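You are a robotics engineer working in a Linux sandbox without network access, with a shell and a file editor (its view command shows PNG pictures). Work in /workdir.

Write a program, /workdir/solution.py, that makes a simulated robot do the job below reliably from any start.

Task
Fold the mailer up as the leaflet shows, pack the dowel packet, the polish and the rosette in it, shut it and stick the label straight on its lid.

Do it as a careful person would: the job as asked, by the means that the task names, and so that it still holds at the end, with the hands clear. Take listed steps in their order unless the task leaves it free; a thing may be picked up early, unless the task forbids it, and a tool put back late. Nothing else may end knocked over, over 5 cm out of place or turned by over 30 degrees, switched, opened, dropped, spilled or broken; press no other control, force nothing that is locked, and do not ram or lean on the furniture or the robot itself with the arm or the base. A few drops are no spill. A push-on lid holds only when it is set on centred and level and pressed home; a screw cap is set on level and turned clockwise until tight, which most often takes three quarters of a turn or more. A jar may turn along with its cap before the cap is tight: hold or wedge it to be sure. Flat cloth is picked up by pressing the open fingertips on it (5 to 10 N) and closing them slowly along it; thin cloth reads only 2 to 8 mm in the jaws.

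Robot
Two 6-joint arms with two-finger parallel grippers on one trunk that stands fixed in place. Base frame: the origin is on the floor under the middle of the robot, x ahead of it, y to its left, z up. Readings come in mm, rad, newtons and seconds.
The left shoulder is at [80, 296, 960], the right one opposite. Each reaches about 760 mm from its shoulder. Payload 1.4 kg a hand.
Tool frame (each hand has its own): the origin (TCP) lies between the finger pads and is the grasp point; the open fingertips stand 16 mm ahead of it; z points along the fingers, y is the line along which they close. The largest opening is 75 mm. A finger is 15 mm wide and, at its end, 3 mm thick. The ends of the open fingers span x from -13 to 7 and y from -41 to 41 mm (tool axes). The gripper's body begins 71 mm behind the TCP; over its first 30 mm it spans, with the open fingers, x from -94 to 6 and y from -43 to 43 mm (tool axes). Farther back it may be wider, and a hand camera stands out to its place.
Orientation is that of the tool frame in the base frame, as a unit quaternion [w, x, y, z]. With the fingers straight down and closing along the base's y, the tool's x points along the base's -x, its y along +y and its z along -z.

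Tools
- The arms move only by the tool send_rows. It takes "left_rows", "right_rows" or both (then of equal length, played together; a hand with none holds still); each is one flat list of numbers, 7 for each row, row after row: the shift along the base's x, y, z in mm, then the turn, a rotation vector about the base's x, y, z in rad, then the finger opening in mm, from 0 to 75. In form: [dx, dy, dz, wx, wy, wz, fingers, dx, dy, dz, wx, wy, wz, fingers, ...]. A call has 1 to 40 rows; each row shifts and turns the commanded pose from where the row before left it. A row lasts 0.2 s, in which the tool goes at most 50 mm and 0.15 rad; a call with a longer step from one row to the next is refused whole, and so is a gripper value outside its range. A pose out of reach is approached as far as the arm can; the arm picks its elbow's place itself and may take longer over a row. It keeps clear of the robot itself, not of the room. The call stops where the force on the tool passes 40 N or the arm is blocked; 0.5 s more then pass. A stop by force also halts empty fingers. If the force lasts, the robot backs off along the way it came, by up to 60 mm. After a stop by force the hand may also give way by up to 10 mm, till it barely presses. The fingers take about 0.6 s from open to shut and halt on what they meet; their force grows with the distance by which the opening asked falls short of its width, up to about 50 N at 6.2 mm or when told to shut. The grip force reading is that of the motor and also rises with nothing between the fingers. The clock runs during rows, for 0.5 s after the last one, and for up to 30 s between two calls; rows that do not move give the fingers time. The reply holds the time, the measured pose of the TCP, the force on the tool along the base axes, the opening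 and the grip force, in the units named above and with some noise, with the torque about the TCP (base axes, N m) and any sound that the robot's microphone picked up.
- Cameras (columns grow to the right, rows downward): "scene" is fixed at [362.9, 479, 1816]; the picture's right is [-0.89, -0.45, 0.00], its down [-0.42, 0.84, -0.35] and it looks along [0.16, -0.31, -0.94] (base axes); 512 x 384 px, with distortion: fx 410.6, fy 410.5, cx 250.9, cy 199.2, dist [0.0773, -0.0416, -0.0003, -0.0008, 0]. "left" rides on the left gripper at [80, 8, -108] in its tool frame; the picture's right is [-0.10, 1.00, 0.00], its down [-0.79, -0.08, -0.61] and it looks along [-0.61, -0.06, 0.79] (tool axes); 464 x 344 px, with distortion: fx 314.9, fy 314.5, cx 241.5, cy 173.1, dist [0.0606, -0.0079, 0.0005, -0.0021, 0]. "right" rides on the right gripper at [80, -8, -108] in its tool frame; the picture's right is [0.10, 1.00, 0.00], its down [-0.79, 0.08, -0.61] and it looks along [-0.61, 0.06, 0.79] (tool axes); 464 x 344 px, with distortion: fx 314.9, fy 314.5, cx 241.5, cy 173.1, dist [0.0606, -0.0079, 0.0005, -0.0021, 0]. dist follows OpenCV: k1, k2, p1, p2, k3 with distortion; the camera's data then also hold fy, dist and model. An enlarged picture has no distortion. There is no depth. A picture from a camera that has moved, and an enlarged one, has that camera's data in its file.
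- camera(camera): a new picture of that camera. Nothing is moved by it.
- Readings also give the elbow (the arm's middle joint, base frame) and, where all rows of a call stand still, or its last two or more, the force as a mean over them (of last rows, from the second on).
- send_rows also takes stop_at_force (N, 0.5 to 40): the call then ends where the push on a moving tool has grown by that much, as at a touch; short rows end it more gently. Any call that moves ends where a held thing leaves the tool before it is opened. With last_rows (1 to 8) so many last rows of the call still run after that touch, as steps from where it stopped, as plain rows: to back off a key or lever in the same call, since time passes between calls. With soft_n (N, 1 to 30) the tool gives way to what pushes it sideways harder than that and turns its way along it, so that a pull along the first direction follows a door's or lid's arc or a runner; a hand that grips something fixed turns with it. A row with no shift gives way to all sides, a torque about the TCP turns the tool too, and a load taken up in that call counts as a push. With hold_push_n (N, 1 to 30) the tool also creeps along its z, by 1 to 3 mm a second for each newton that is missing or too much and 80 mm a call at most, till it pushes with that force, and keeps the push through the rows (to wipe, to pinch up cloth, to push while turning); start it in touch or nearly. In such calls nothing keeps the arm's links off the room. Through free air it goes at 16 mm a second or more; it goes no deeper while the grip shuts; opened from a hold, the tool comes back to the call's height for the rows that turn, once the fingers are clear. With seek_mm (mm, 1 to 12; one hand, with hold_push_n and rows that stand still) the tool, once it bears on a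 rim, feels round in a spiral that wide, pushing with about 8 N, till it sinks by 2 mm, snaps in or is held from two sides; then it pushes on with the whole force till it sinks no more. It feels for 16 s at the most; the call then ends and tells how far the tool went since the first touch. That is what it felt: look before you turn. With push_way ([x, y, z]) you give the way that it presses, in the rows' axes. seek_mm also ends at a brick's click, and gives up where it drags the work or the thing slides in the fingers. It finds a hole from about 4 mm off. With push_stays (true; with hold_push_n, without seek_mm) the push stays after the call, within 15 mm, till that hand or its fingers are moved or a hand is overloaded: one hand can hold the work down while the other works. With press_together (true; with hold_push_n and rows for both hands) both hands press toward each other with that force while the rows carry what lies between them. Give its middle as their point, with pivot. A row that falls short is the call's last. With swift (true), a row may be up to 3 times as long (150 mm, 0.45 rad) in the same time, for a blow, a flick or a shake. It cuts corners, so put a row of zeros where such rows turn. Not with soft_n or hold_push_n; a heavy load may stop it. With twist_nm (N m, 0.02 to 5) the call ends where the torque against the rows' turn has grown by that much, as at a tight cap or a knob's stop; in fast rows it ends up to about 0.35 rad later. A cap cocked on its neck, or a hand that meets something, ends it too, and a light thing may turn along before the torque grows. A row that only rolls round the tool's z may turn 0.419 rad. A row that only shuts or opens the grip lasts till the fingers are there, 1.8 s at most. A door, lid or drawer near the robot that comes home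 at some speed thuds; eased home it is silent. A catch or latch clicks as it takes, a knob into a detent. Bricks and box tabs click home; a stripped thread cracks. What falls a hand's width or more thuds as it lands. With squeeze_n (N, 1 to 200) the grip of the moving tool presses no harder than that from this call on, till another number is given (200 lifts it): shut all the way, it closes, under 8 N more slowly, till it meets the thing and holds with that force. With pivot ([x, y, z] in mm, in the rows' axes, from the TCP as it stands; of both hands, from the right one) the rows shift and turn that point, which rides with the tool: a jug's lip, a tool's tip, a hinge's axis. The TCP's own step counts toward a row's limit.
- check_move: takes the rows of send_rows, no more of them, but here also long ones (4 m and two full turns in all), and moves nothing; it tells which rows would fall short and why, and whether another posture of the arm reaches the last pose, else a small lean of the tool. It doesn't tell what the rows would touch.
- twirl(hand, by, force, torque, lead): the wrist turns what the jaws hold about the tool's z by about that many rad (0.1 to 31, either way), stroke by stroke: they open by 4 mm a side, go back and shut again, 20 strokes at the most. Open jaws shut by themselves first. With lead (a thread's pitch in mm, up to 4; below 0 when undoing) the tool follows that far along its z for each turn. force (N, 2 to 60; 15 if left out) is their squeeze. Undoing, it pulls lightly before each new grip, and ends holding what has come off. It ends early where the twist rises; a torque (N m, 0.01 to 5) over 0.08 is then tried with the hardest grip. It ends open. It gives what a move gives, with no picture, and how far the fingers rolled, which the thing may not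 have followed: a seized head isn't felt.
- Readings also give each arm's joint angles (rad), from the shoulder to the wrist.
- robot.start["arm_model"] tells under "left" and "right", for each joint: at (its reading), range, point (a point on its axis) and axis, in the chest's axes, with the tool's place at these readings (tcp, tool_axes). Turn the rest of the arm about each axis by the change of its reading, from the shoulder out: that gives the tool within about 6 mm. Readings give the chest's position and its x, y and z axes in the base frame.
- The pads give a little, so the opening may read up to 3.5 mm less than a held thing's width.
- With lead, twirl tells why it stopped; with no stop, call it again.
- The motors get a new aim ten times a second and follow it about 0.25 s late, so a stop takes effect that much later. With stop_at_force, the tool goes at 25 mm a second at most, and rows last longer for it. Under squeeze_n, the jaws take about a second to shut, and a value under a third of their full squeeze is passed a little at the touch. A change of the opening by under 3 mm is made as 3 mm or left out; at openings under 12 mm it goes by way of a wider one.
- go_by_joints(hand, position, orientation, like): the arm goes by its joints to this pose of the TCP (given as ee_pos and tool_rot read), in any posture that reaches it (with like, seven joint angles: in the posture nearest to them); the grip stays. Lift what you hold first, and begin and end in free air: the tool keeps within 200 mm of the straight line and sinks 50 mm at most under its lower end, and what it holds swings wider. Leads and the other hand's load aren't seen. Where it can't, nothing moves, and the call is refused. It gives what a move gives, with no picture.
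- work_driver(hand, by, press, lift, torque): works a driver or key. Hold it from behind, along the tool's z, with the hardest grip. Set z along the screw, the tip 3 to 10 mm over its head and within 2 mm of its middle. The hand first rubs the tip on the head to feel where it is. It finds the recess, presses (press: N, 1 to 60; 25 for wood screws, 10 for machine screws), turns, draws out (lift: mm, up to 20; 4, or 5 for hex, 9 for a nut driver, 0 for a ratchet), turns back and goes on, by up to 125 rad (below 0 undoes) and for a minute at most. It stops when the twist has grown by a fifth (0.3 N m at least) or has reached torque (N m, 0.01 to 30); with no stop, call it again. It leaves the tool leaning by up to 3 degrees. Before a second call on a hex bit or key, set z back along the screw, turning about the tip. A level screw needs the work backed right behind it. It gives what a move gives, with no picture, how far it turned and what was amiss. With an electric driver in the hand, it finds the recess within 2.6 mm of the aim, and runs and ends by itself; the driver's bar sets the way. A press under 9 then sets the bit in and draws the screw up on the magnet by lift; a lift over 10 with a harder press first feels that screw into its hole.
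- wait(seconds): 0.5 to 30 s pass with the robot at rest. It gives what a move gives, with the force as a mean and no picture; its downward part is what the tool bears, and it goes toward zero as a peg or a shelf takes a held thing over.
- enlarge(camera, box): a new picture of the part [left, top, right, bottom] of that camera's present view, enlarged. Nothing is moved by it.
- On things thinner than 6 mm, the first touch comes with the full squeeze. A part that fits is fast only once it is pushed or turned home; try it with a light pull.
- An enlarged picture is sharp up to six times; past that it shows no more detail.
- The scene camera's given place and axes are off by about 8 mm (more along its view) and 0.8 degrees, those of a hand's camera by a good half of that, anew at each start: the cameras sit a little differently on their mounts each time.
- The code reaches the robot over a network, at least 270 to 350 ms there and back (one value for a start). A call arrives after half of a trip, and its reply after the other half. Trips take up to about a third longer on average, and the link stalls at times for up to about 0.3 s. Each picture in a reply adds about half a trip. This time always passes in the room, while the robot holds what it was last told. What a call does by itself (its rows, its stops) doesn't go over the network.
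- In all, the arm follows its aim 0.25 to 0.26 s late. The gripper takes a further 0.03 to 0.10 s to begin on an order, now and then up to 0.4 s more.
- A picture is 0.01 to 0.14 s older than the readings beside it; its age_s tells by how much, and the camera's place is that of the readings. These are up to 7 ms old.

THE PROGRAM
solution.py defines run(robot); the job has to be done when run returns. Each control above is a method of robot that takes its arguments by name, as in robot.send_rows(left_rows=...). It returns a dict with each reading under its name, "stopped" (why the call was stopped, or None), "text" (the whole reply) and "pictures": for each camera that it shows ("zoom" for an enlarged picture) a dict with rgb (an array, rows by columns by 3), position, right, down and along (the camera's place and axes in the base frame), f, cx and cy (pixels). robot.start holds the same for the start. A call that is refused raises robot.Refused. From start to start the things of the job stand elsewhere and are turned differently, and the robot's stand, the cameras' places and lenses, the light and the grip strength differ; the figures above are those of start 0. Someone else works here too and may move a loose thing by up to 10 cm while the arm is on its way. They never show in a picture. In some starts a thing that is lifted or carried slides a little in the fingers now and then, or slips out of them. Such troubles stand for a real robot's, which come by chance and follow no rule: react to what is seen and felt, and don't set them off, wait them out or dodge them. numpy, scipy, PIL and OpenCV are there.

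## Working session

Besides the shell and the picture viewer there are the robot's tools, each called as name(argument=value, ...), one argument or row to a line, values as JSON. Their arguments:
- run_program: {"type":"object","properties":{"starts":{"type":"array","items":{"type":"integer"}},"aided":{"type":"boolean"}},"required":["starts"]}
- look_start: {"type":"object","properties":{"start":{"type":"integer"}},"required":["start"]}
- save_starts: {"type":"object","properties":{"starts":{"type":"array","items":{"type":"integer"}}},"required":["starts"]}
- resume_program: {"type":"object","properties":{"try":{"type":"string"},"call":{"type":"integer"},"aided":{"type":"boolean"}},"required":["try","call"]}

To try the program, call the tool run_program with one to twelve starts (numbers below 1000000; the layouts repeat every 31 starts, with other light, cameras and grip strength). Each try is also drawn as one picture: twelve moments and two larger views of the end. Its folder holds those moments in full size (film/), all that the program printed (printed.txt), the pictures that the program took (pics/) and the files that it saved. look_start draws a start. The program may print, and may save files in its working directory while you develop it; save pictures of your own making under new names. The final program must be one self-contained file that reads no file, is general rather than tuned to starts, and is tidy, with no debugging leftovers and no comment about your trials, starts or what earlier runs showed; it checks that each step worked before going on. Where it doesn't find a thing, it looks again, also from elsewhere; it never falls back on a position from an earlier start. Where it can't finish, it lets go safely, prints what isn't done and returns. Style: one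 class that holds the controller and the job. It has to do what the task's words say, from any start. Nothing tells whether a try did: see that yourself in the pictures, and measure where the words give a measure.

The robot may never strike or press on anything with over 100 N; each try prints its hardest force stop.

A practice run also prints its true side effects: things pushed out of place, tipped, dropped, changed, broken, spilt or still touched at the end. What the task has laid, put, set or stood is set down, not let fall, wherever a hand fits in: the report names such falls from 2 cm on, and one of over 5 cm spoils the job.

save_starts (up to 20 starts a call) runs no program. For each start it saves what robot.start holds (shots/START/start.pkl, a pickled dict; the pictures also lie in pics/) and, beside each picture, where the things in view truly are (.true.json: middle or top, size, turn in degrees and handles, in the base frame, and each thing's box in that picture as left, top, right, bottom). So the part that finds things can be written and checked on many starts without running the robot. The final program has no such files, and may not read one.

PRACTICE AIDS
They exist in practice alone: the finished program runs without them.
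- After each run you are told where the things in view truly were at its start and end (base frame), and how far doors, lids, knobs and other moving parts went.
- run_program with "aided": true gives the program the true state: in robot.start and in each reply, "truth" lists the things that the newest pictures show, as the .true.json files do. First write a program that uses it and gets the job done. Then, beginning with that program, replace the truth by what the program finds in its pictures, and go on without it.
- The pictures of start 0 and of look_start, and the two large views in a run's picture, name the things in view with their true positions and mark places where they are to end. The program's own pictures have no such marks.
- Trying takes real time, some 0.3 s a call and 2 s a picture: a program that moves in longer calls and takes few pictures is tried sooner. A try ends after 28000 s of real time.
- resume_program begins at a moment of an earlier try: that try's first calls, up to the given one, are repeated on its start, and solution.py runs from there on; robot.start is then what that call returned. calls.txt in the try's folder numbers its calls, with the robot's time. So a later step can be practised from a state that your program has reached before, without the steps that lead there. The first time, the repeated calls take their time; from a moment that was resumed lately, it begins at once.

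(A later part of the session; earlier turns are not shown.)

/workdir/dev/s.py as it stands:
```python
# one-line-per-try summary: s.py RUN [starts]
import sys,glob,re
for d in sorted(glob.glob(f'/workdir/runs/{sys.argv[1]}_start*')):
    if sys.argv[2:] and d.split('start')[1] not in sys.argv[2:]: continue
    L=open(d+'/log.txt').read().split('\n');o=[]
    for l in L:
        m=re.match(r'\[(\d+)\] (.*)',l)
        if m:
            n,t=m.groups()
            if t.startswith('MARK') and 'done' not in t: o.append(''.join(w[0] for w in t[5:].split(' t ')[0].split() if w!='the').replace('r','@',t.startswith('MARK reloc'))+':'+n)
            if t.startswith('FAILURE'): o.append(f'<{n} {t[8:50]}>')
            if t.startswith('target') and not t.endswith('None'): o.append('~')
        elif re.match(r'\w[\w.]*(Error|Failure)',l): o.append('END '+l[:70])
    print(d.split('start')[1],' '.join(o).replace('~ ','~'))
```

run_program(
  starts=[36,37,51,53,54,59,61,65,66,69,71,74],
  aided=true,
)

```text
start 36: the program ran to its end; ended at 2714 s after 796 calls; force stops 0; side effects: none; picture: runs/102_start36/film.png
truly, at the start (base frame, mm): mailer middle [376.0, 270.0, 741.0], turned 148.0 degrees; dowel packet middle [448.0, -356.0, 750.0], turned -155.0 degrees; mailer inside top [374.0, 267.0, 743.0], turned 148.0 degrees; polish middle [374.0, -182.0, 749.0], turned -64.0 degrees; rosette middle [472.0, -220.0, 749.0], turned -156.0 degrees; label middle [546.0, -169.0, 815.0], turned -84.0 degrees; mailer lid middle [295.0, 139.0, 741.0], turned to -0.0 degrees (shut 90.0, open 0.0); mailer tuck flap middle [257.0, 77.0, 741.0], turned to -0.0 degrees (shut 90.0, open 0.0); mailer left lid wing middle [380.0, 85.0, 741.0], turned to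 0.0 degrees (shut 90.0, open 0.0); mailer back wall middle [335.0, 204.0, 741.0], turned to -0.0 degrees (shut 90.0, open 0.0); mailer left back ear middle [431.0, 146.0, 741.0], turned to 0.0 degrees (shut 90.0, open 0.0); mailer right lid wing middle [208.0, 191.0, 741.0], turned to 0.0 degrees (shut 90.0, open 0.0); mailer right back ear middle [240.0, 264.0, 741.0], turned to 0.0 degrees (shut 90.0, open 0.0); mailer left outer wall middle [478.0, 207.0, 741.0], turned to -0.0 degrees (shut 90.0, open 0.0); mailer left wall top middle [504.0, 191.0, 741.0], turned to -0.0 degrees (shut 90.0, open 0.0); mailer right outer wall middle [274.0, 333.0, 741.0], turned to -0.0 degrees (shut 90.0, open 0.0)
truly, at the end (base frame, mm): mailer middle [481.0, 132.0, 741.0], turned -97.0 degrees; dowel packet middle [448.0, -356.0, 750.0], turned -155.0 degrees; mailer inside top [485.0, 132.0, 743.0], turned -97.0 degrees; polish middle [374.0, -182.0, 749.0], turned -64.0 degrees; rosette middle [472.0, -220.0, 749.0], turned -156.0 degrees; label middle [546.0, -169.0, 815.0], turned -84.0 degrees
truly, parts that move: mailer lid turns from 90 (shut) to 0 (open) degrees: -0 at the start, -0 to 41.6 on the way, 15.7 at the end; mailer tuck flap turns from 90 (shut) to 0 (open) degrees: -0 at the start, -3.7 to 4.6 on the way, -1.1 at the end; mailer left lid wing turns from 90 (shut) to 0 (open) degrees: 0 at the start, 0 to 0.1 on the way, 0.1 at the end; mailer back wall turns from 90 (shut) to 0 (open) degrees: -0 at the start, -0.1 to 142.6 on the way, 88.5 at the end; mailer left back ear turns from 90 (shut) to 0 (open) degrees: 0 at the start, -13.5 to 149.7 on the way, 89.4 at the end; mailer right lid wing turns from 90 (shut) to 0 (open) degrees: 0 at the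 start, 0 to 0.3 on the way, 0.2 at the end; mailer right back ear turns from 90 (shut) to 0 (open) degrees: 0 at the start, -0.8 to 161 on the way, 87.1 at the end; mailer left outer wall turns from 90 (shut) to 0 (open) degrees: -0 at the start, -1.1 to 93.1 on the way, 89.5 at the end

start 37: the program ran to its end; ended at 993 s after 309 calls; force stops 0; side effects: none; picture: runs/102_start37/film.png
truly, at the start (base frame, mm): mailer middle [479.0, 314.0, 741.0], turned -74.0 degrees; dowel packet middle [600.0, -232.0, 750.0], turned 17.0 degrees; mailer inside top [483.0, 315.0, 743.0], turned -74.0 degrees; polish middle [555.0, -124.0, 749.0], turned -49.0 degrees; rosette middle [458.0, -257.0, 749.0], turned -39.0 degrees; label middle [646.0, -66.0, 815.0], turned -76.0 degrees; mailer right front ear middle [438.0, 185.0, 741.0], turned to -0.0 degrees (shut 90.0, open 0.0); mailer front wall middle [405.0, 292.0, 741.0], turned to 0.0 degrees (shut 90.0, open 0.0); mailer right outer wall middle [513.0, 199.0, 741.0], turned to -0.0 degrees (shut 90.0, open 0.0); mailer right wall top middle [522.0, 170.0, 741.0], turned to -0.0 degrees (shut 90.0, open 0.0); mailer right inner wall middle [530.0, 143.0, 741.0], turned to 0.0 degrees (shut 90.0, open 0.0); mailer left front ear middle [374.0, 400.0, 741.0], turned to -0.0 degrees (shut 90.0, open 0.0); mailer right back ear middle [585.0, 228.0, 741.0], turned to 0.0 degrees (shut 90.0, open 0.0); mailer back wall middle [554.0, 336.0, 741.0], turned to -0.0 degrees (shut 90.0, open 0.0); mailer left outer wall middle [445.0, 429.0, 741.0], turned to -0.0 degrees (shut 90.0, open 0.0); mailer left wall top middle [437.0, 458.0, 741.0], turned to -0.0 degrees (shut 90.0, open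 0.0)
truly, at the end (base frame, mm): mailer middle [518.0, 68.0, 745.0], turned 109.0 degrees; dowel packet middle [600.0, -232.0, 750.0], turned 17.0 degrees; polish middle [586.0, -140.0, 749.0], turned -47.0 degrees; rosette middle [458.0, -257.0, 749.0], turned -39.0 degrees; label middle [646.0, -66.0, 815.0], turned -76.0 degrees
truly, parts that move: mailer right front ear turns from 90 (shut) to 0 (open) degrees: -0 at the start, -0.8 to -0 on the way, -0.8 at the end; mailer front wall turns from 90 (shut) to 0 (open) degrees: 0 at the start, 0 to 141 on the way, 81.2 at the end; mailer right outer wall turns from 90 (shut) to 0 (open) degrees: -0 at the start, -0 to 1.9 on the way, 1.9 at the end; mailer right wall top turns from 90 (shut) to 0 (open) degrees: -0 at the start, -0 to -0 on the way, 0 at the end; mailer right inner wall turns from 90 (shut) to 0 (open) degrees: 0 at the start, 0 to 0 on the way, -0 at the end; mailer left front ear turns from 90 (shut) to 0 (open) degrees: -0 at the start, -9.4 to 145.8 on the way, 82 at the end; mailer right back ear turns from 90 (shut) to 0 (open) degrees: 0 at the start, -0.9 to 0.4 on the way, 0.4 at the end; mailer back wall turns from 90 (shut) to 0 (open) degrees: -0 at the start, -0.2 to 142.9 on the way, 67.4 at the end

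start 51: the program ran to its end; ended at 2736 s after 810 calls; force stops 1, the hardest at 40 N; side effects: none; picture: runs/102_start51/film.png
truly, at the start (base frame, mm): mailer middle [453.0, 93.0, 741.0], turned -108.0 degrees; dowel packet middle [427.0, -198.0, 750.0], turned 113.0 degrees; mailer inside top [456.0, 92.0, 743.0], turned -108.0 degrees; polish middle [323.0, -365.0, 749.0], turned -75.0 degrees; rosette middle [418.0, -281.0, 749.0], turned 3.0 degrees; label middle [587.0, -159.0, 815.0], turned -59.0 degrees; mailer right front ear middle [346.0, 10.0, 741.0], turned to -0.0 degrees (shut 90.0, open 0.0); mailer front wall middle [378.0, 117.0, 741.0], turned to 0.0 degrees (shut 90.0, open 0.0); mailer right outer wall middle [416.0, -21.0, 741.0], turned to -0.0 degrees (shut 90.0, open 0.0); mailer right wall top middle [407.0, -49.0, 741.0], turned to -0.0 degrees (shut 90.0, open 0.0); mailer right inner wall middle [398.0, -77.0, 741.0], turned to 0.0 degrees (shut 90.0, open 0.0); mailer left front ear middle [413.0, 224.0, 741.0], turned to -0.0 degrees (shut 90.0, open 0.0); mailer right back ear middle [492.0, -37.0, 741.0], turned to 0.0 degrees (shut 90.0, open 0.0); mailer back wall middle [527.0, 70.0, 741.0], turned to -0.0 degrees (shut 90.0, open 0.0); mailer left outer wall middle [489.0, 208.0, 741.0], turned to -0.0 degrees (shut 90.0, open 0.0); label feeder middle [624.0, -137.0, 777.0], turned -59.0 degrees
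truly, at the end (base frame, mm): mailer middle [509.0, 107.0, 741.0], turned -117.0 degrees; dowel packet middle [427.0, -198.0, 750.0], turned 113.0 degrees; mailer inside top [512.0, 106.0, 743.0], turned -117.0 degrees; polish middle [323.0, -365.0, 749.0], turned -75.0 degrees; rosette middle [418.0, -281.0, 749.0], turned 3.0 degrees; label middle [587.0, -159.0, 815.0], turned -59.0 degrees; hinge packet middle [455.0, 485.0, 749.0], turned -98.0 degrees; glide packet middle [500.0, 390.0, 750.0], turned -86.0 degrees
truly, parts that move: mailer right front ear turns from 90 (shut) to 0 (open) degrees: -0 at the start, -0.8 to 161.6 on the way, 86.9 at the end; mailer front wall turns from 90 (shut) to 0 (open) degrees: 0 at the start, 0 to 141.7 on the way, 88.5 at the end; mailer right outer wall turns from 90 (shut) to 0 (open) degrees: -0 at the start, -0.1 to 91.5 on the way, 25.5 at the end; mailer right wall top turns from 90 (shut) to 0 (open) degrees: -0 at the start, -0 to 134.3 on the way, 44.1 at the end; mailer right inner wall turns from 90 (shut) to 0 (open) degrees: 0 at the start, -3 to 14.2 on the way, 0.2 at the end; mailer left front ear turns from 90 (shut) to 0 (open) degrees: -0 at the start, -11 to 155.8 on the way, 89.4 at the end; mailer right back ear turns from 90 (shut) to 0 (open) degrees: 0 at the start, -0.9 to 170.9 on the way, 96.7 at the end; mailer back wall turns from 90 (shut) to 0 (open) degrees: -0 at the start, -0 to 141.8 on the way, 88.6 at the end

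start 53: the program ran to its end; ended at 1234 s after 369 calls; force stops 0; side effects: none; picture: runs/102_start53/film.png
truly, at the start (base frame, mm): mailer middle [505.0, 170.0, 741.0], turned 159.0 degrees; dowel packet middle [417.0, -260.0, 750.0], turned 87.0 degrees; mailer inside top [503.0, 166.0, 743.0], turned 159.0 degrees; polish middle [374.0, -143.0, 749.0], turned 79.0 degrees; rosette middle [642.0, -25.0, 749.0], turned 0.0 degrees; label middle [562.0, -177.0, 815.0], turned -99.0 degrees; mailer right back ear middle [372.0, 139.0, 741.0], turned to 0.0 degrees (shut 90.0, open 0.0); mailer right lid wing middle [354.0, 62.0, 741.0], turned to 0.0 degrees (shut 90.0, open 0.0); mailer right inner wall middle [338.0, 235.0, 741.0], turned to 0.0 degrees (shut 90.0, open 0.0); mailer right wall top middle [365.0, 224.0, 741.0], turned to -0.0 degrees (shut 90.0, open 0.0); mailer right outer wall middle [393.0, 213.0, 741.0], turned to -0.0 degrees (shut 90.0, open 0.0); mailer tuck flap middle [423.0, -42.0, 741.0], turned to -0.0 degrees (shut 90.0, open 0.0); mailer back wall middle [477.0, 97.0, 741.0], turned to -0.0 degrees (shut 90.0, open 0.0); mailer lid middle [449.0, 26.0, 741.0], turned to -0.0 degrees (shut 90.0, open 0.0); mailer right front ear middle [428.0, 282.0, 741.0], turned to -0.0 degrees (shut 90.0, open 0.0); mailer front wall middle [533.0, 243.0, 741.0], turned to 0.0 degrees (shut 90.0, open 0.0)
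truly, at the end (base frame, mm): mailer middle [500.0, 214.0, 742.0], turned -16.0 degrees; dowel packet middle [417.0, -260.0, 750.0], turned 87.0 degrees; mailer inside top [501.0, 218.0, 743.0], turned -16.0 degrees; polish middle [374.0, -143.0, 749.0], turned 79.0 degrees; rosette middle [642.0, -25.0, 749.0], turned 0.0 degrees; label middle [562.0, -177.0, 815.0], turned -99.0 degrees; mailer left lid wing middle [416.0, 289.0, 844.0], turned to -0.0 degrees (shut 90.0, open 0.0); mailer left inner wall middle [328.0, 264.0, 742.0], turned to 0.3 degrees (shut 90.0, open 0.0); mailer left back ear middle [407.0, 298.0, 766.0], turned to -0.7 degrees (shut 90.0, open 0.0); hinge packet middle [505.0, 535.0, 749.0], turned -98.0 degrees; mailer left wall top middle [356.0, 256.0, 742.0], turned to 1.3 degrees (shut 90.0, open 0.0); mailer left outer wall middle [385.0, 248.0, 742.0], turned to -0.0 degrees (shut 90.0, open 0.0); glide packet middle [550.0, 440.0, 750.0], turned -86.0 degrees; mailer tuck flap middle [510.0, 250.0, 915.0], turned to -6.4 degrees (shut 90.0, open 0.0)
truly, parts that move: mailer right back ear turns from 90 (shut) to 0 (open) degrees: 0 at the start, -14.4 to 0 on the way, -0.7 at the end; mailer right lid wing turns from 90 (shut) to 0 (open) degrees: 0 at the start, 0 to 0 on the way, -0 at the end; mailer right inner wall turns from 90 (shut) to 0 (open) degrees: 0 at the start, 0 to 0.2 on the way, 0.1 at the end; mailer right wall top turns from 90 (shut) to 0 (open) degrees: -0 at the start, -0.1 to -0 on the way, -0.1 at the end; mailer right outer wall turns from 90 (shut) to 0 (open) degrees: -0 at the start, -0 to 0.4 on the way, 0.4 at the end; mailer tuck flap turns from 90 (shut) to 0 (open) degrees: -0 at the start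, -23 to 4.7 on the way, -6.4 at the end; mailer back wall turns from 90 (shut) to 0 (open) degrees: -0 at the start, -0 to 143 on the way, 83.1 at the end; mailer lid turns from 90 (shut) to 0 (open) degrees: -0 at the start, -0 to 35.6 on the way, 18 at the end

start 54: the program ran to its end; ended at 3417 s after 1128 calls; force stops 0; side effects: none; picture: runs/102_start54/film.png
truly, at the start (base frame, mm): mailer middle [414.0, 219.0, 741.0], turned -105.0 degrees; dowel packet middle [478.0, -183.0, 750.0], turned -29.0 degrees; mailer inside top [418.0, 218.0, 743.0], turned -105.0 degrees; polish middle [430.0, -56.0, 749.0], turned 54.0 degrees; rosette middle [337.0, -178.0, 749.0], turned 22.0 degrees; label middle [542.0, -36.0, 815.0], turned -106.0 degrees; mailer right front ear middle [311.0, 130.0, 741.0], turned to -0.0 degrees (shut 90.0, open 0.0); mailer right outer wall middle [383.0, 103.0, 741.0], turned to -0.0 degrees (shut 90.0, open 0.0); mailer front wall middle [339.0, 239.0, 741.0], turned to 0.0 degrees (shut 90.0, open 0.0); mailer right wall top middle [375.0, 74.0, 741.0], turned to -0.0 degrees (shut 90.0, open 0.0); mailer right inner wall middle [367.0, 46.0, 741.0], turned to 0.0 degrees (shut 90.0, open 0.0); mailer right back ear middle [459.0, 91.0, 741.0], turned to 0.0 degrees (shut 90.0, open 0.0); mailer back wall middle [489.0, 199.0, 741.0], turned to -0.0 degrees (shut 90.0, open 0.0); mailer left front ear middle [369.0, 347.0, 741.0], turned to -0.0 degrees (shut 90.0, open 0.0); mailer left outer wall middle [445.0, 335.0, 741.0], turned to -0.0 degrees (shut 90.0, open 0.0); mailer right lid wing middle [537.0, 81.0, 741.0], turned to 0.0 degrees (shut 90.0, open 0.0)
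truly, at the end (base frame, mm): mailer middle [397.0, 177.0, 741.0], turned -127.0 degrees; label middle [385.0, 154.0, 804.0], turned -127.0 degrees; hinge packet middle [455.0, 635.0, 749.0], turned -98.0 degrees; glide packet middle [500.0, 540.0, 750.0], turned -86.0 degrees; mailer tuck flap middle [358.0, 205.0, 787.0], turned to 98.5 degrees (shut 90.0, open 0.0); mailer front wall middle [356.0, 207.0, 768.0], turned to 89.8 degrees (shut 90.0, open 0.0); mailer left wall top middle [451.0, 249.0, 795.0], turned to 85.7 degrees (shut 90.0, open 0.0); mailer left lid wing middle [444.0, 244.0, 783.0], turned to 89.2 degrees (shut 90.0, open 0.0)
truly, parts that move: mailer right front ear turns from 90 (shut) to 0 (open) degrees: -0 at the start, -24.5 to 160.8 on the way, 89.4 at the end; mailer right outer wall turns from 90 (shut) to 0 (open) degrees: -0 at the start, -0.1 to 90.6 on the way, 89.5 at the end; mailer front wall turns from 90 (shut) to 0 (open) degrees: 0 at the start, 0 to 147.4 on the way, 89.8 at the end; mailer right wall top turns from 90 (shut) to 0 (open) degrees: -0 at the start, -0.2 to 129.7 on the way, 83.3 at the end; mailer right inner wall turns from 90 (shut) to 0 (open) degrees: 0 at the start, -0.1 to 111.2 on the way, 95.9 at the end; mailer right back ear turns from 90 (shut) to 0 (open) degrees: 0 at the start, -24.7 to 160.8 on the way, 89.5 at the end; mailer back wall turns from 90 (shut) to 0 (open) degrees: -0 at the start, -0 to 147.3 on the way, 91.4 at the end; mailer left front ear turns from 90 (shut) to 0 (open) degrees: -0 at the start, -24.5 to 152.7 on the way, 89.4 at the end

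start 59: the program ran to its end; ended at 2285 s after 682 calls; force stops 0; side effects: none; picture: runs/102_start59/film.png
truly, at the start (base frame, mm): mailer middle [395.0, 268.0, 741.0], turned -82.0 degrees; dowel packet middle [395.0, -216.0, 750.0], turned -124.0 degrees; mailer inside top [399.0, 268.0, 743.0], turned -82.0 degrees; polish middle [432.0, -56.0, 749.0], turned -132.0 degrees; rosette middle [511.0, 61.0, 749.0], turned -125.0 degrees; label middle [633.0, 67.0, 815.0], turned -63.0 degrees; mailer front wall middle [318.0, 257.0, 741.0], turned to 0.0 degrees (shut 90.0, open 0.0); mailer left front ear middle [304.0, 369.0, 741.0], turned to -0.0 degrees (shut 90.0, open 0.0); mailer right front ear middle [334.0, 146.0, 741.0], turned to -0.0 degrees (shut 90.0, open 0.0); mailer right inner wall middle [419.0, 91.0, 741.0], turned to 0.0 degrees (shut 90.0, open 0.0); mailer left outer wall middle [378.0, 387.0, 741.0], turned to -0.0 degrees (shut 90.0, open 0.0); mailer right outer wall middle [411.0, 149.0, 741.0], turned to -0.0 degrees (shut 90.0, open 0.0); mailer right wall top middle [415.0, 119.0, 741.0], turned to -0.0 degrees (shut 90.0, open 0.0); mailer back wall middle [472.0, 278.0, 741.0], turned to -0.0 degrees (shut 90.0, open 0.0); mailer left wall top middle [374.0, 416.0, 741.0], turned to -0.0 degrees (shut 90.0, open 0.0); mailer left inner wall middle [371.0, 445.0, 741.0], turned to 0.0 degrees (shut 90.0, open 0.0)
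truly, at the end (base frame, mm): mailer middle [433.0, 245.0, 741.0], turned -87.0 degrees; dowel packet middle [395.0, -216.0, 750.0], turned -124.0 degrees; mailer inside top [437.0, 245.0, 743.0], turned -87.0 degrees; polish middle [432.0, -56.0, 749.0], turned -132.0 degrees; rosette middle [511.0, 61.0, 749.0], turned -125.0 degrees; label middle [633.0, 67.0, 815.0], turned -63.0 degrees; mailer left front ear middle [399.0, 334.0, 767.0], turned to 89.4 degrees (shut 90.0, open 0.0); mailer left lid wing middle [467.0, 348.0, 843.0], turned to 0.0 degrees (shut 90.0, open 0.0); mailer left wall top middle [429.0, 335.0, 795.0], turned to 80.8 degrees (shut 90.0, open 0.0); mailer left outer wall middle [429.0, 338.0, 768.0], turned to 89.5 degrees (shut 90.0, open 0.0); mailer left inner wall middle [429.0, 331.0, 770.0], turned to 98.3 degrees (shut 90.0, open 0.0); hinge packet middle [505.0, 685.0, 749.0], turned -98.0 degrees; mailer tuck flap middle [452.0, 246.0, 913.0], turned to 0.1 degrees (shut 90.0, open 0.0); mailer front wall middle [381.0, 243.0, 768.0], turned to 88.6 degrees (shut 90.0, open 0.0); glide packet middle [550.0, 590.0, 750.0], turned -86.0 degrees; mailer lid middle [472.0, 247.0, 843.0], turned to 17.1 degrees (shut 90.0, open 0.0)
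truly, parts that move: mailer front wall turns from 90 (shut) to 0 (open) degrees: 0 at the start, 0 to 145 on the way, 88.6 at the end; mailer left front ear turns from 90 (shut) to 0 (open) degrees: -0 at the start, -18.6 to 155.5 on the way, 89.4 at the end; mailer right front ear turns from 90 (shut) to 0 (open) degrees: -0 at the start, -5.7 to 161.4 on the way, 91.3 at the end; mailer right inner wall turns from 90 (shut) to 0 (open) degrees: 0 at the start, -0.7 to 19.9 on the way, 3.8 at the end; mailer left outer wall turns from 90 (shut) to 0 (open) degrees: -0 at the start, -0 to 91.4 on the way, 89.5 at the end; mailer right outer wall turns from 90 (shut) to 0 (open) degrees: -0 at the start, -0 to 91.3 on the way, 16.6 at the end; mailer right wall top turns from 90 (shut) to 0 (open) degrees: -0 at the start, -0 to 134.8 on the way, 40 at the end; mailer back wall turns from 90 (shut) to 0 (open) degrees: -0 at the start, -0 to 143.3 on the way, 88.7 at the end

start 61: the program ran to its end; ended at 1222 s after 368 calls; force stops 0; side effects: none; picture: runs/102_start61/film.png
truly, at the start (base frame, mm): mailer middle [463.0, 231.0, 741.0], turned -93.0 degrees; dowel packet middle [432.0, -64.0, 750.0], turned -99.0 degrees; mailer inside top [467.0, 231.0, 743.0], turned -93.0 degrees; polish middle [417.0, -188.0, 749.0], turned -38.0 degrees; rosette middle [528.0, -118.0, 749.0], turned -170.0 degrees; label middle [577.0, 14.0, 815.0], turned -89.0 degrees; mailer right front ear middle [381.0, 123.0, 741.0], turned to -0.0 degrees (shut 90.0, open 0.0); mailer front wall middle [385.0, 235.0, 741.0], turned to 0.0 degrees (shut 90.0, open 0.0); mailer right inner wall middle [454.0, 53.0, 741.0], turned to 0.0 degrees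 (shut 90.0, open 0.0); mailer right outer wall middle [457.0, 111.0, 741.0], turned to -0.0 degrees (shut 90.0, open 0.0); mailer right wall top middle [456.0, 82.0, 741.0], turned to -0.0 degrees (shut 90.0, open 0.0); mailer left front ear middle [392.0, 347.0, 741.0], turned to -0.0 degrees (shut 90.0, open 0.0); mailer right back ear middle [534.0, 116.0, 741.0], turned to 0.0 degrees (shut 90.0, open 0.0); mailer back wall middle [541.0, 228.0, 741.0], turned to -0.0 degrees (shut 90.0, open 0.0); label feeder middle [620.0, 14.0, 777.0], turned -89.0 degrees; mailer left outer wall middle [468.0, 351.0, 741.0], turned to -0.0 degrees (shut 90.0, open 0.0)
truly, at the end (base frame, mm): mailer middle [504.0, 243.0, 742.0], turned -29.0 degrees; dowel packet middle [432.0, -64.0, 750.0], turned -99.0 degrees; mailer inside top [506.0, 247.0, 743.0], turned -29.0 degrees; polish middle [350.0, -141.0, 749.0], turned -41.0 degrees; rosette middle [528.0, -118.0, 749.0], turned -170.0 degrees; label middle [577.0, 14.0, 815.0], turned -89.0 degrees; mailer left inner wall middle [347.0, 328.0, 742.0], turned to 0.3 degrees (shut 90.0, open 0.0); mailer left lid wing middle [444.0, 345.0, 844.0], turned to 0.1 degrees (shut 90.0, open 0.0); mailer left wall top middle [372.0, 315.0, 742.0], turned to 0.5 degrees (shut 90.0, open 0.0); mailer left back ear middle [433.0, 347.0, 766.0], turned to -2.1 degrees (shut 90.0, open 0.0); hinge packet middle [505.0, 585.0, 749.0], turned -98.0 degrees; mailer left outer wall middle [398.0, 300.0, 741.0], turned to -0.0 degrees (shut 90.0, open 0.0); mailer left front ear middle [370.0, 231.0, 752.0], turned to 0.1 degrees (shut 90.0, open 0.0); glide packet middle [550.0, 490.0, 750.0], turned -86.0 degrees; mailer tuck flap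 middle [533.0, 296.0, 916.0], turned to -5.8 degrees (shut 90.0, open 0.0)
truly, parts that move: mailer right front ear turns from 90 (shut) to 0 (open) degrees: -0 at the start, -0 to -0 on the way, -0 at the end; mailer front wall turns from 90 (shut) to 0 (open) degrees: 0 at the start, -0.1 to 45.5 on the way, 23.8 at the end; mailer right inner wall turns from 90 (shut) to 0 (open) degrees: 0 at the start, 0 to 0.2 on the way, 0.2 at the end; mailer right outer wall turns from 90 (shut) to 0 (open) degrees: -0 at the start, -0.6 to 1 on the way, 0.3 at the end; mailer right wall top turns from 90 (shut) to 0 (open) degrees: -0 at the start, -0 to 0.3 on the way, 0.3 at the end; mailer left front ear turns from 90 (shut) to 0 (open) degrees: -0 at the start, -0 to 0.1 on the way, 0.1 at the end; mailer right back ear turns from 90 (shut) to 0 (open) degrees: 0 at the start, -2.2 to 0 on the way, -2.2 at the end; mailer back wall turns from 90 (shut) to 0 (open) degrees: -0 at the start, -0 to 143.4 on the way, 77.5 at the end

start 65: the program ran to its end; ended at 1437 s after 448 calls; force stops 1, the hardest at 40 N; side effects: none; picture: runs/102_start65/film.png
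truly, at the start (base frame, mm): mailer middle [510.0, 268.0, 741.0], turned -115.0 degrees; dowel packet middle [416.0, -77.0, 750.0], turned 24.0 degrees; mailer inside top [514.0, 266.0, 743.0], turned -115.0 degrees; polish middle [312.0, -64.0, 749.0], turned 60.0 degrees; rosette middle [366.0, -210.0, 749.0], turned 78.0 degrees; label middle [520.0, 20.0, 815.0], turned -115.0 degrees; mailer right front ear middle [393.0, 199.0, 741.0], turned to -0.0 degrees (shut 90.0, open 0.0); mailer front wall middle [440.0, 301.0, 741.0], turned to 0.0 degrees (shut 90.0, open 0.0); mailer right outer wall middle [459.0, 159.0, 741.0], turned to -0.0 degrees (shut 90.0, open 0.0); mailer right wall top middle [446.0, 132.0, 741.0], turned to -0.0 degrees (shut 90.0, open 0.0); mailer right inner wall middle [434.0, 106.0, 741.0], turned to 0.0 degrees (shut 90.0, open 0.0); mailer right back ear middle [531.0, 134.0, 741.0], turned to 0.0 degrees (shut 90.0, open 0.0); mailer left front ear middle [488.0, 402.0, 741.0], turned to -0.0 degrees (shut 90.0, open 0.0); mailer back wall middle [581.0, 235.0, 741.0], turned to -0.0 degrees (shut 90.0, open 0.0); label feeder middle [559.0, 2.0, 777.0], turned -115.0 degrees; mailer left outer wall middle [561.0, 377.0, 741.0], turned to -0.0 degrees (shut 90.0, open 0.0)
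truly, at the end (base frame, mm): mailer middle [469.0, 289.0, 742.0], turned -14.0 degrees; dowel packet middle [416.0, -77.0, 750.0], turned 24.0 degrees; mailer inside top [470.0, 293.0, 743.0], turned -14.0 degrees; polish middle [312.0, -64.0, 749.0], turned 60.0 degrees; rosette middle [366.0, -210.0, 749.0], turned 78.0 degrees; label middle [520.0, 20.0, 815.0], turned -115.0 degrees; mailer left lid wing middle [387.0, 376.0, 843.0], turned to 0.0 degrees (shut 90.0, open 0.0); mailer left back ear middle [375.0, 374.0, 765.0], turned to -4.0 degrees (shut 90.0, open 0.0); mailer left inner wall middle [296.0, 333.0, 742.0], turned to 0.3 degrees (shut 90.0, open 0.0); mailer left wall top middle [324.0, 325.0, 742.0], turned to 1.4 degrees (shut 90.0, open 0.0); mailer tuck flap middle [484.0, 349.0, 915.0], turned to 1.0 degrees (shut 90.0, open 0.0); mailer left outer wall middle [353.0, 318.0, 742.0], turned to -0.0 degrees (shut 90.0, open 0.0); hinge packet middle [455.0, 685.0, 749.0], turned -98.0 degrees; mailer lid middle [485.0, 351.0, 843.0], turned to 16.2 degrees (shut 90.0, open 0.0); glide packet middle [500.0, 590.0, 750.0], turned -86.0 degrees; mailer left front ear middle [343.0, 246.0, 756.0], turned to 0.8 degrees (shut 90.0, open 0.0)
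truly, parts that move: mailer right front ear turns from 90 (shut) to 0 (open) degrees: -0 at the start, -0 to 0.1 on the way, 0.1 at the end; mailer front wall turns from 90 (shut) to 0 (open) degrees: 0 at the start, -0.1 to 60.2 on the way, 33.3 at the end; mailer right outer wall turns from 90 (shut) to 0 (open) degrees: -0 at the start, -1 to 0.8 on the way, 0.5 at the end; mailer right wall top turns from 90 (shut) to 0 (open) degrees: -0 at the start, -0.9 to -0 on the way, -0.1 at the end; mailer right inner wall turns from 90 (shut) to 0 (open) degrees: 0 at the start, -1 to 0 on the way, -0.2 at the end; mailer right back ear turns from 90 (shut) to 0 (open) degrees: 0 at the start, -4 to 0 on the way, -4 at the end; mailer left front ear turns from 90 (shut) to 0 (open) degrees: -0 at the start, -0.1 to 0.8 on the way, 0.8 at the end; mailer back wall turns from 90 (shut) to 0 (open) degrees: -0 at the start, -0 to 143.9 on the way, 75.1 at the end

start 66: the program ran to its end; ended at 2446 s after 738 calls; force stops 0; side effects: none; picture: runs/102_start66/film.png
truly, at the start (base frame, mm): mailer middle [358.0, 164.0, 741.0], turned -81.0 degrees; dowel packet middle [423.0, -262.0, 750.0], turned -123.0 degrees; mailer inside top [362.0, 164.0, 743.0], turned -81.0 degrees; polish middle [312.0, -166.0, 749.0], turned 142.0 degrees; rosette middle [521.0, -19.0, 749.0], turned 99.0 degrees; label middle [533.0, -146.0, 815.0], turned -72.0 degrees; mailer front wall middle [281.0, 152.0, 741.0], turned to 0.0 degrees (shut 90.0, open 0.0); mailer right front ear middle [299.0, 41.0, 741.0], turned to -0.0 degrees (shut 90.0, open 0.0); mailer right outer wall middle [376.0, 45.0, 741.0], turned to -0.0 degrees (shut 90.0,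 open 0.0); mailer right inner wall middle [385.0, -13.0, 741.0], turned to 0.0 degrees (shut 90.0, open 0.0); mailer left front ear middle [265.0, 263.0, 741.0], turned to -0.0 degrees (shut 90.0, open 0.0); mailer back wall middle [435.0, 175.0, 741.0], turned to -0.0 degrees (shut 90.0, open 0.0); mailer left outer wall middle [340.0, 282.0, 741.0], turned to -0.0 degrees (shut 90.0, open 0.0); mailer right wall top middle [380.0, 16.0, 741.0], turned to -0.0 degrees (shut 90.0, open 0.0); label feeder middle [574.0, -133.0, 777.0], turned -72.0 degrees; mailer right back ear middle [450.0, 64.0, 741.0], turned to 0.0 degrees (shut 90.0, open 0.0)
truly, at the end (base frame, mm): mailer middle [402.0, 237.0, 741.0], turned -81.0 degrees; dowel packet middle [423.0, -262.0, 750.0], turned -123.0 degrees; mailer inside top [405.0, 237.0, 743.0], turned -81.0 degrees; polish middle [312.0, -166.0, 749.0], turned 142.0 degrees; rosette middle [521.0, -19.0, 749.0], turned 99.0 degrees; label middle [533.0, -146.0, 815.0], turned -72.0 degrees; mailer left front ear middle [358.0, 321.0, 767.0], turned to 89.4 degrees (shut 90.0, open 0.0); mailer left wall top middle [387.0, 326.0, 795.0], turned to 82.5 degrees (shut 90.0, open 0.0); mailer left lid wing middle [427.0, 343.0, 844.0], turned to -1.4 degrees (shut 90.0, open 0.0); hinge packet middle [455.0, 535.0, 749.0], turned -98.0 degrees; mailer left outer wall middle [387.0, 329.0, 768.0], turned to 89.5 degrees (shut 90.0, open 0.0); mailer left inner wall middle [388.0, 322.0, 770.0], turned to 96.6 degrees (shut 90.0, open 0.0)
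truly, parts that move: mailer front wall turns from 90 (shut) to 0 (open) degrees: 0 at the start, 0 to 145.7 on the way, 88.5 at the end; mailer right front ear turns from 90 (shut) to 0 (open) degrees: -0 at the start, -7 to 152 on the way, 82.3 at the end; mailer right outer wall turns from 90 (shut) to 0 (open) degrees: -0 at the start, -1.8 to 90.8 on the way, 55.4 at the end; mailer right inner wall turns from 90 (shut) to 0 (open) degrees: 0 at the start, -1.5 to 19.5 on the way, 6 at the end; mailer left front ear turns from 90 (shut) to 0 (open) degrees: -0 at the start, -20.3 to 152.7 on the way, 89.4 at the end; mailer back wall turns from 90 (shut) to 0 (open) degrees: -0 at the start, -0.3 to 141.6 on the way, 88.5 at the end; mailer left outer wall turns from 90 (shut) to 0 (open) degrees: -0 at the start, -0 to 91.5 on the way, 89.5 at the end; mailer right wall top turns from 90 (shut) to 0 (open) degrees: -0 at the start, -16.4 to 131.4 on the way, 20 at the end

start 69: the program ran to its end; ended at 3627 s after 1168 calls; force stops 0; side effects: none; picture: runs/102_start69/film.png
truly, at the start (base frame, mm): mailer middle [377.0, 279.0, 741.0], turned -87.0 degrees; dowel packet middle [465.0, -73.0, 750.0], turned -103.0 degrees; mailer inside top [381.0, 279.0, 743.0], turned -87.0 degrees; polish middle [536.0, -162.0, 749.0], turned 150.0 degrees; rosette middle [645.0, -182.0, 749.0], turned -112.0 degrees; label middle [571.0, 14.0, 815.0], turned -123.0 degrees; mailer right front ear middle [306.0, 163.0, 741.0], turned to -0.0 degrees (shut 90.0, open 0.0); mailer front wall middle [300.0, 275.0, 741.0], turned to -0.0 degrees (shut 90.0, open 0.0); mailer right outer wall middle [383.0, 159.0, 741.0], turned to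 -0.0 degrees (shut 90.0, open 0.0); mailer right wall top middle [384.0, 129.0, 741.0], turned to 0.0 degrees (shut 90.0, open 0.0); mailer right inner wall middle [386.0, 100.0, 741.0], turned to 0.0 degrees (shut 90.0, open 0.0); mailer right back ear middle [459.0, 170.0, 741.0], turned to 0.0 degrees (shut 90.0, open 0.0); mailer back wall middle [456.0, 283.0, 741.0], turned to -0.0 degrees (shut 90.0, open 0.0); mailer left front ear middle [296.0, 388.0, 741.0], turned to -0.0 degrees (shut 90.0, open 0.0); mailer left outer wall middle [372.0, 399.0, 741.0], turned to -0.0 degrees (shut 90.0, open 0.0); mailer right lid wing middle [537.0, 185.0, 741.0], turned to 0.0 degrees (shut 90.0, open 0.0)
truly, at the end (base frame, mm): mailer middle [383.0, 155.0, 741.0], turned -134.0 degrees; dowel packet middle [383.0, 159.0, 753.0], turned -153.0 degrees; mailer inside top [386.0, 152.0, 743.0], turned -134.0 degrees; label middle [574.0, 16.0, 815.0], turned -135.0 degrees; mailer tuck flap middle [344.0, 192.0, 857.0], turned to 20.7 degrees (shut 90.0, open 0.0); mailer lid middle [390.0, 148.0, 823.0], turned to 54.3 degrees (shut 90.0, open 0.0); mailer left lid wing middle [438.0, 216.0, 808.0], turned to 88.7 degrees (shut 90.0, open 0.0); mailer left wall top middle [445.0, 220.0, 795.0], turned to 81.6 degrees (shut 90.0, open 0.0); mailer front wall middle [346.0, 190.0, 768.0], turned to 90.6 degrees (shut 90.0, open 0.0); mailer right lid wing middle [325.0, 98.0, 808.0], turned to 93.0 degrees (shut 90.0, open 0.0); mailer left inner wall middle [443.0, 217.0, 770.0], turned to 97.5 degrees (shut 90.0, open 0.0); mailer left outer wall middle [448.0, 222.0, 768.0], turned to 89.5 degrees (shut 90.0, open 0.0); mailer right wall top middle [320.0, 90.0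, 795.0], turned to 84.5 degrees (shut 90.0, open 0.0); mailer back wall middle [420.0, 119.0, 768.0], turned to 91.2 degrees (shut 90.0, open 0.0); mailer right inner wall middle [323.0, 92.0, 769.0], turned to 94.7 degrees (shut 90.0, open 0.0); mailer right outer wall middle [318.0, 87.0, 768.0], turned to 89.5 degrees (shut 90.0, open 0.0)
truly, parts that move: mailer right front ear turns from 90 (shut) to 0 (open) degrees: -0 at the start, -1.3 to 152.3 on the way, 89.4 at the end; mailer front wall turns from 90 (shut) to 0 (open) degrees: -0 at the start, -0.1 to 137 on the way, 90.6 at the end; mailer right outer wall turns from 90 (shut) to 0 (open) degrees: -0 at the start, -1.8 to 92.8 on the way, 89.5 at the end; mailer right wall top turns from 90 (shut) to 0 (open) degrees: 0 at the start, -1.6 to 112.1 on the way, 84.5 at the end; mailer right inner wall turns from 90 (shut) to 0 (open) degrees: 0 at the start, -1.5 to 109.2 on the way, 94.7 at the end; mailer right back ear turns from 90 (shut) to 0 (open) degrees: 0 at the start, -9.8 to 160.9 on the way, 89.4 at the end; mailer back wall turns from 90 (shut) to 0 (open) degrees: -0 at the start, -0 to 146.2 on the way, 91.2 at the end; mailer left front ear turns from 90 (shut) to 0 (open) degrees: -0 at the start, -3.8 to 154.5 on the way, 89.4 at the end

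start 71: the program ran to its end; ended at 2956 s after 1020 calls; force stops 0; side effects: none; picture: runs/102_start71/film.png
truly, at the start (base frame, mm): mailer middle [497.0, 270.0, 741.0], turned -110.0 degrees; dowel packet middle [436.0, -54.0, 750.0], turned -161.0 degrees; mailer inside top [501.0, 268.0, 743.0], turned -110.0 degrees; polish middle [465.0, -309.0, 749.0], turned -31.0 degrees; rosette middle [579.0, -40.0, 749.0], turned -16.0 degrees; label middle [675.0, -72.0, 815.0], turned -120.0 degrees; mailer right front ear middle [387.0, 190.0, 741.0], turned to -0.0 degrees (shut 90.0, open 0.0); mailer right inner wall middle [437.0, 101.0, 741.0], turned to 0.0 degrees (shut 90.0, open 0.0); mailer right wall top middle [447.0, 129.0, 741.0], turned to -0.0 degrees (shut 90.0, open 0.0); mailer right outer wall middle [457.0, 157.0, 741.0], turned to -0.0 degrees (shut 90.0, open 0.0); mailer front wall middle [424.0, 296.0, 741.0], turned to 0.0 degrees (shut 90.0, open 0.0); mailer right back ear middle [532.0, 138.0, 741.0], turned to 0.0 degrees (shut 90.0, open 0.0); mailer left front ear middle [463.0, 401.0, 741.0], turned to -0.0 degrees (shut 90.0, open 0.0); mailer back wall middle [571.0, 243.0, 741.0], turned to -0.0 degrees (shut 90.0, open 0.0); mailer right lid wing middle [609.0, 122.0, 741.0], turned to 0.0 degrees (shut 90.0, open 0.0); mailer left outer wall middle [538.0, 383.0, 741.0], turned to -0.0 degrees (shut 90.0, open 0.0)
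truly, at the end (base frame, mm): mailer middle [420.0, 207.0, 741.0], turned -81.0 degrees; dowel packet middle [437.0, -54.0, 750.0], turned -161.0 degrees; polish middle [465.0, -309.0, 749.0], turned -31.0 degrees; rosette middle [579.0, -40.0, 749.0], turned -16.0 degrees; label middle [675.0, -72.0, 815.0], turned -120.0 degrees; mailer left lid wing middle [445.0, 313.0, 844.0], turned to 0.0 degrees (shut 90.0, open 0.0); mailer left wall top middle [406.0, 296.0, 796.0], turned to 72.7 degrees (shut 90.0, open 0.0); mailer left front ear middle [376.0, 291.0, 767.0], turned to 89.5 degrees (shut 90.0, open 0.0); mailer left outer wall middle [405.0, 299.0, 768.0], turned to 89.7 degrees (shut 90.0, open 0.0); mailer left inner wall middle [406.0, 292.0, 771.0], turned to 106.2 degrees (shut 90.0, open 0.0); mailer tuck flap middle [445.0, 211.0, 914.0], turned to -0.0 degrees (shut 90.0, open 0.0); hinge packet middle [555.0, 585.0, 749.0], turned -98.0 degrees; mailer front wall middle [368.0, 199.0, 768.0], turned to 88.5 degrees (shut 90.0, open 0.0)
truly, parts that move: mailer right front ear turns from 90 (shut) to 0 (open) degrees: -0 at the start, -3.9 to 158.6 on the way, 89.5 at the end; mailer right inner wall turns from 90 (shut) to 0 (open) degrees: 0 at the start, -1.6 to 122.1 on the way, 106.3 at the end; mailer right wall top turns from 90 (shut) to 0 (open) degrees: -0 at the start, -9.5 to 131.3 on the way, 72.5 at the end; mailer right outer wall turns from 90 (shut) to 0 (open) degrees: -0 at the start, -0.9 to 92.8 on the way, 89.7 at the end; mailer front wall turns from 90 (shut) to 0 (open) degrees: 0 at the start, 0 to 144.3 on the way, 88.5 at the end; mailer right back ear turns from 90 (shut) to 0 (open) degrees: 0 at the start,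 -14.8 to 152.6 on the way, 89.5 at the end; mailer left front ear turns from 90 (shut) to 0 (open) degrees: -0 at the start, -16.6 to 149.7 on the way, 89.5 at the end; mailer back wall turns from 90 (shut) to 0 (open) degrees: -0 at the start, -0.3 to 143.3 on the way, 89.5 at the end

start 74: the program ran to its end; ended at 2325 s after 696 calls; force stops 0; side effects: none; picture: runs/102_start74/film.png
truly, at the start (base frame, mm): mailer middle [434.0, 270.0, 741.0], turned -122.0 degrees; dowel packet middle [520.0, -202.0, 750.0], turned -15.0 degrees; mailer inside top [437.0, 268.0, 743.0], turned -122.0 degrees; polish middle [445.0, -51.0, 749.0], turned 147.0 degrees; rosette middle [403.0, -236.0, 749.0], turned -21.0 degrees; label middle [590.0, -43.0, 815.0], turned -66.0 degrees; mailer right front ear middle [310.0, 215.0, 741.0], turned to -0.0 degrees (shut 90.0, open 0.0); mailer right outer wall middle [371.0, 168.0, 741.0], turned to -0.0 degrees (shut 90.0, open 0.0); mailer right wall top middle [355.0, 143.0, 741.0], turned to -0.0 degrees (shut 90.0, open 0.0); mailer right inner wall middle [340.0, 118.0, 741.0], turned to 0.0 degrees (shut 90.0, open 0.0); mailer front wall middle [368.0, 311.0, 741.0], turned to 0.0 degrees (shut 90.0, open 0.0); mailer right back ear middle [440.0, 135.0, 741.0], turned to 0.0 degrees (shut 90.0, open 0.0); mailer back wall middle [501.0, 229.0, 741.0], turned to -0.0 degrees (shut 90.0, open 0.0); mailer right lid wing middle [513.0, 103.0, 741.0], turned to 0.0 degrees (shut 90.0, open 0.0); mailer left front ear middle [428.0, 406.0, 741.0], turned to -0.0 degrees (shut 90.0, open 0.0); mailer left outer wall middle [497.0, 372.0, 741.0], turned to -0.0 degrees (shut 90.0, open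 0.0)
truly, at the end (base frame, mm): mailer middle [414.0, 196.0, 741.0], turned -86.0 degrees; dowel packet middle [520.0, -202.0, 750.0], turned -15.0 degrees; mailer inside top [418.0, 197.0, 743.0], turned -86.0 degrees; polish middle [445.0, -51.0, 749.0], turned 147.0 degrees; rosette middle [403.0, -236.0, 749.0], turned -21.0 degrees; label middle [590.0, -43.0, 815.0], turned -66.0 degrees; mailer left lid wing middle [448.0, 300.0, 844.0], turned to -1.2 degrees (shut 90.0, open 0.0); mailer left wall top middle [408.0, 286.0, 795.0], turned to 80.6 degrees (shut 90.0, open 0.0); mailer left outer wall middle [408.0, 290.0, 768.0], turned to 89.5 degrees (shut 90.0, open 0.0); hinge packet middle [505.0, 635.0, 749.0], turned -98.0 degrees; mailer left inner wall middle [409.0, 283.0, 770.0], turned to 98.5 degrees (shut 90.0, open 0.0); glide packet middle [550.0, 540.0, 750.0], turned -86.0 degrees; mailer tuck flap middle [436.0, 198.0, 913.0], turned to 1.2 degrees (shut 90.0, open 0.0)
truly, parts that move: mailer right front ear turns from 90 (shut) to 0 (open) degrees: -0 at the start, -2.9 to 159.6 on the way, 86.5 at the end; mailer right outer wall turns from 90 (shut) to 0 (open) degrees: -0 at the start, -0.1 to 93 on the way, 26.8 at the end; mailer right wall top turns from 90 (shut) to 0 (open) degrees: -0 at the start, -1.1 to 137.2 on the way, 41.8 at the end; mailer right inner wall turns from 90 (shut) to 0 (open) degrees: 0 at the start, -6.9 to 13.3 on the way, 0.7 at the end; mailer front wall turns from 90 (shut) to 0 (open) degrees: 0 at the start, 0 to 143.8 on the way, 89.2 at the end; mailer right back ear turns from 90 (shut) to 0 (open) degrees: 0 at the start, -14.7 to 163 on the way, 87.9 at the end; mailer back wall turns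 from 90 (shut) to 0 (open) degrees: -0 at the start, -0.2 to 143.2 on the way, 88.8 at the end; mailer right lid wing turns from 90 (shut) to 0 (open) degrees: 0 at the start, 0 to 0.2 on the way, -0 at the end
```

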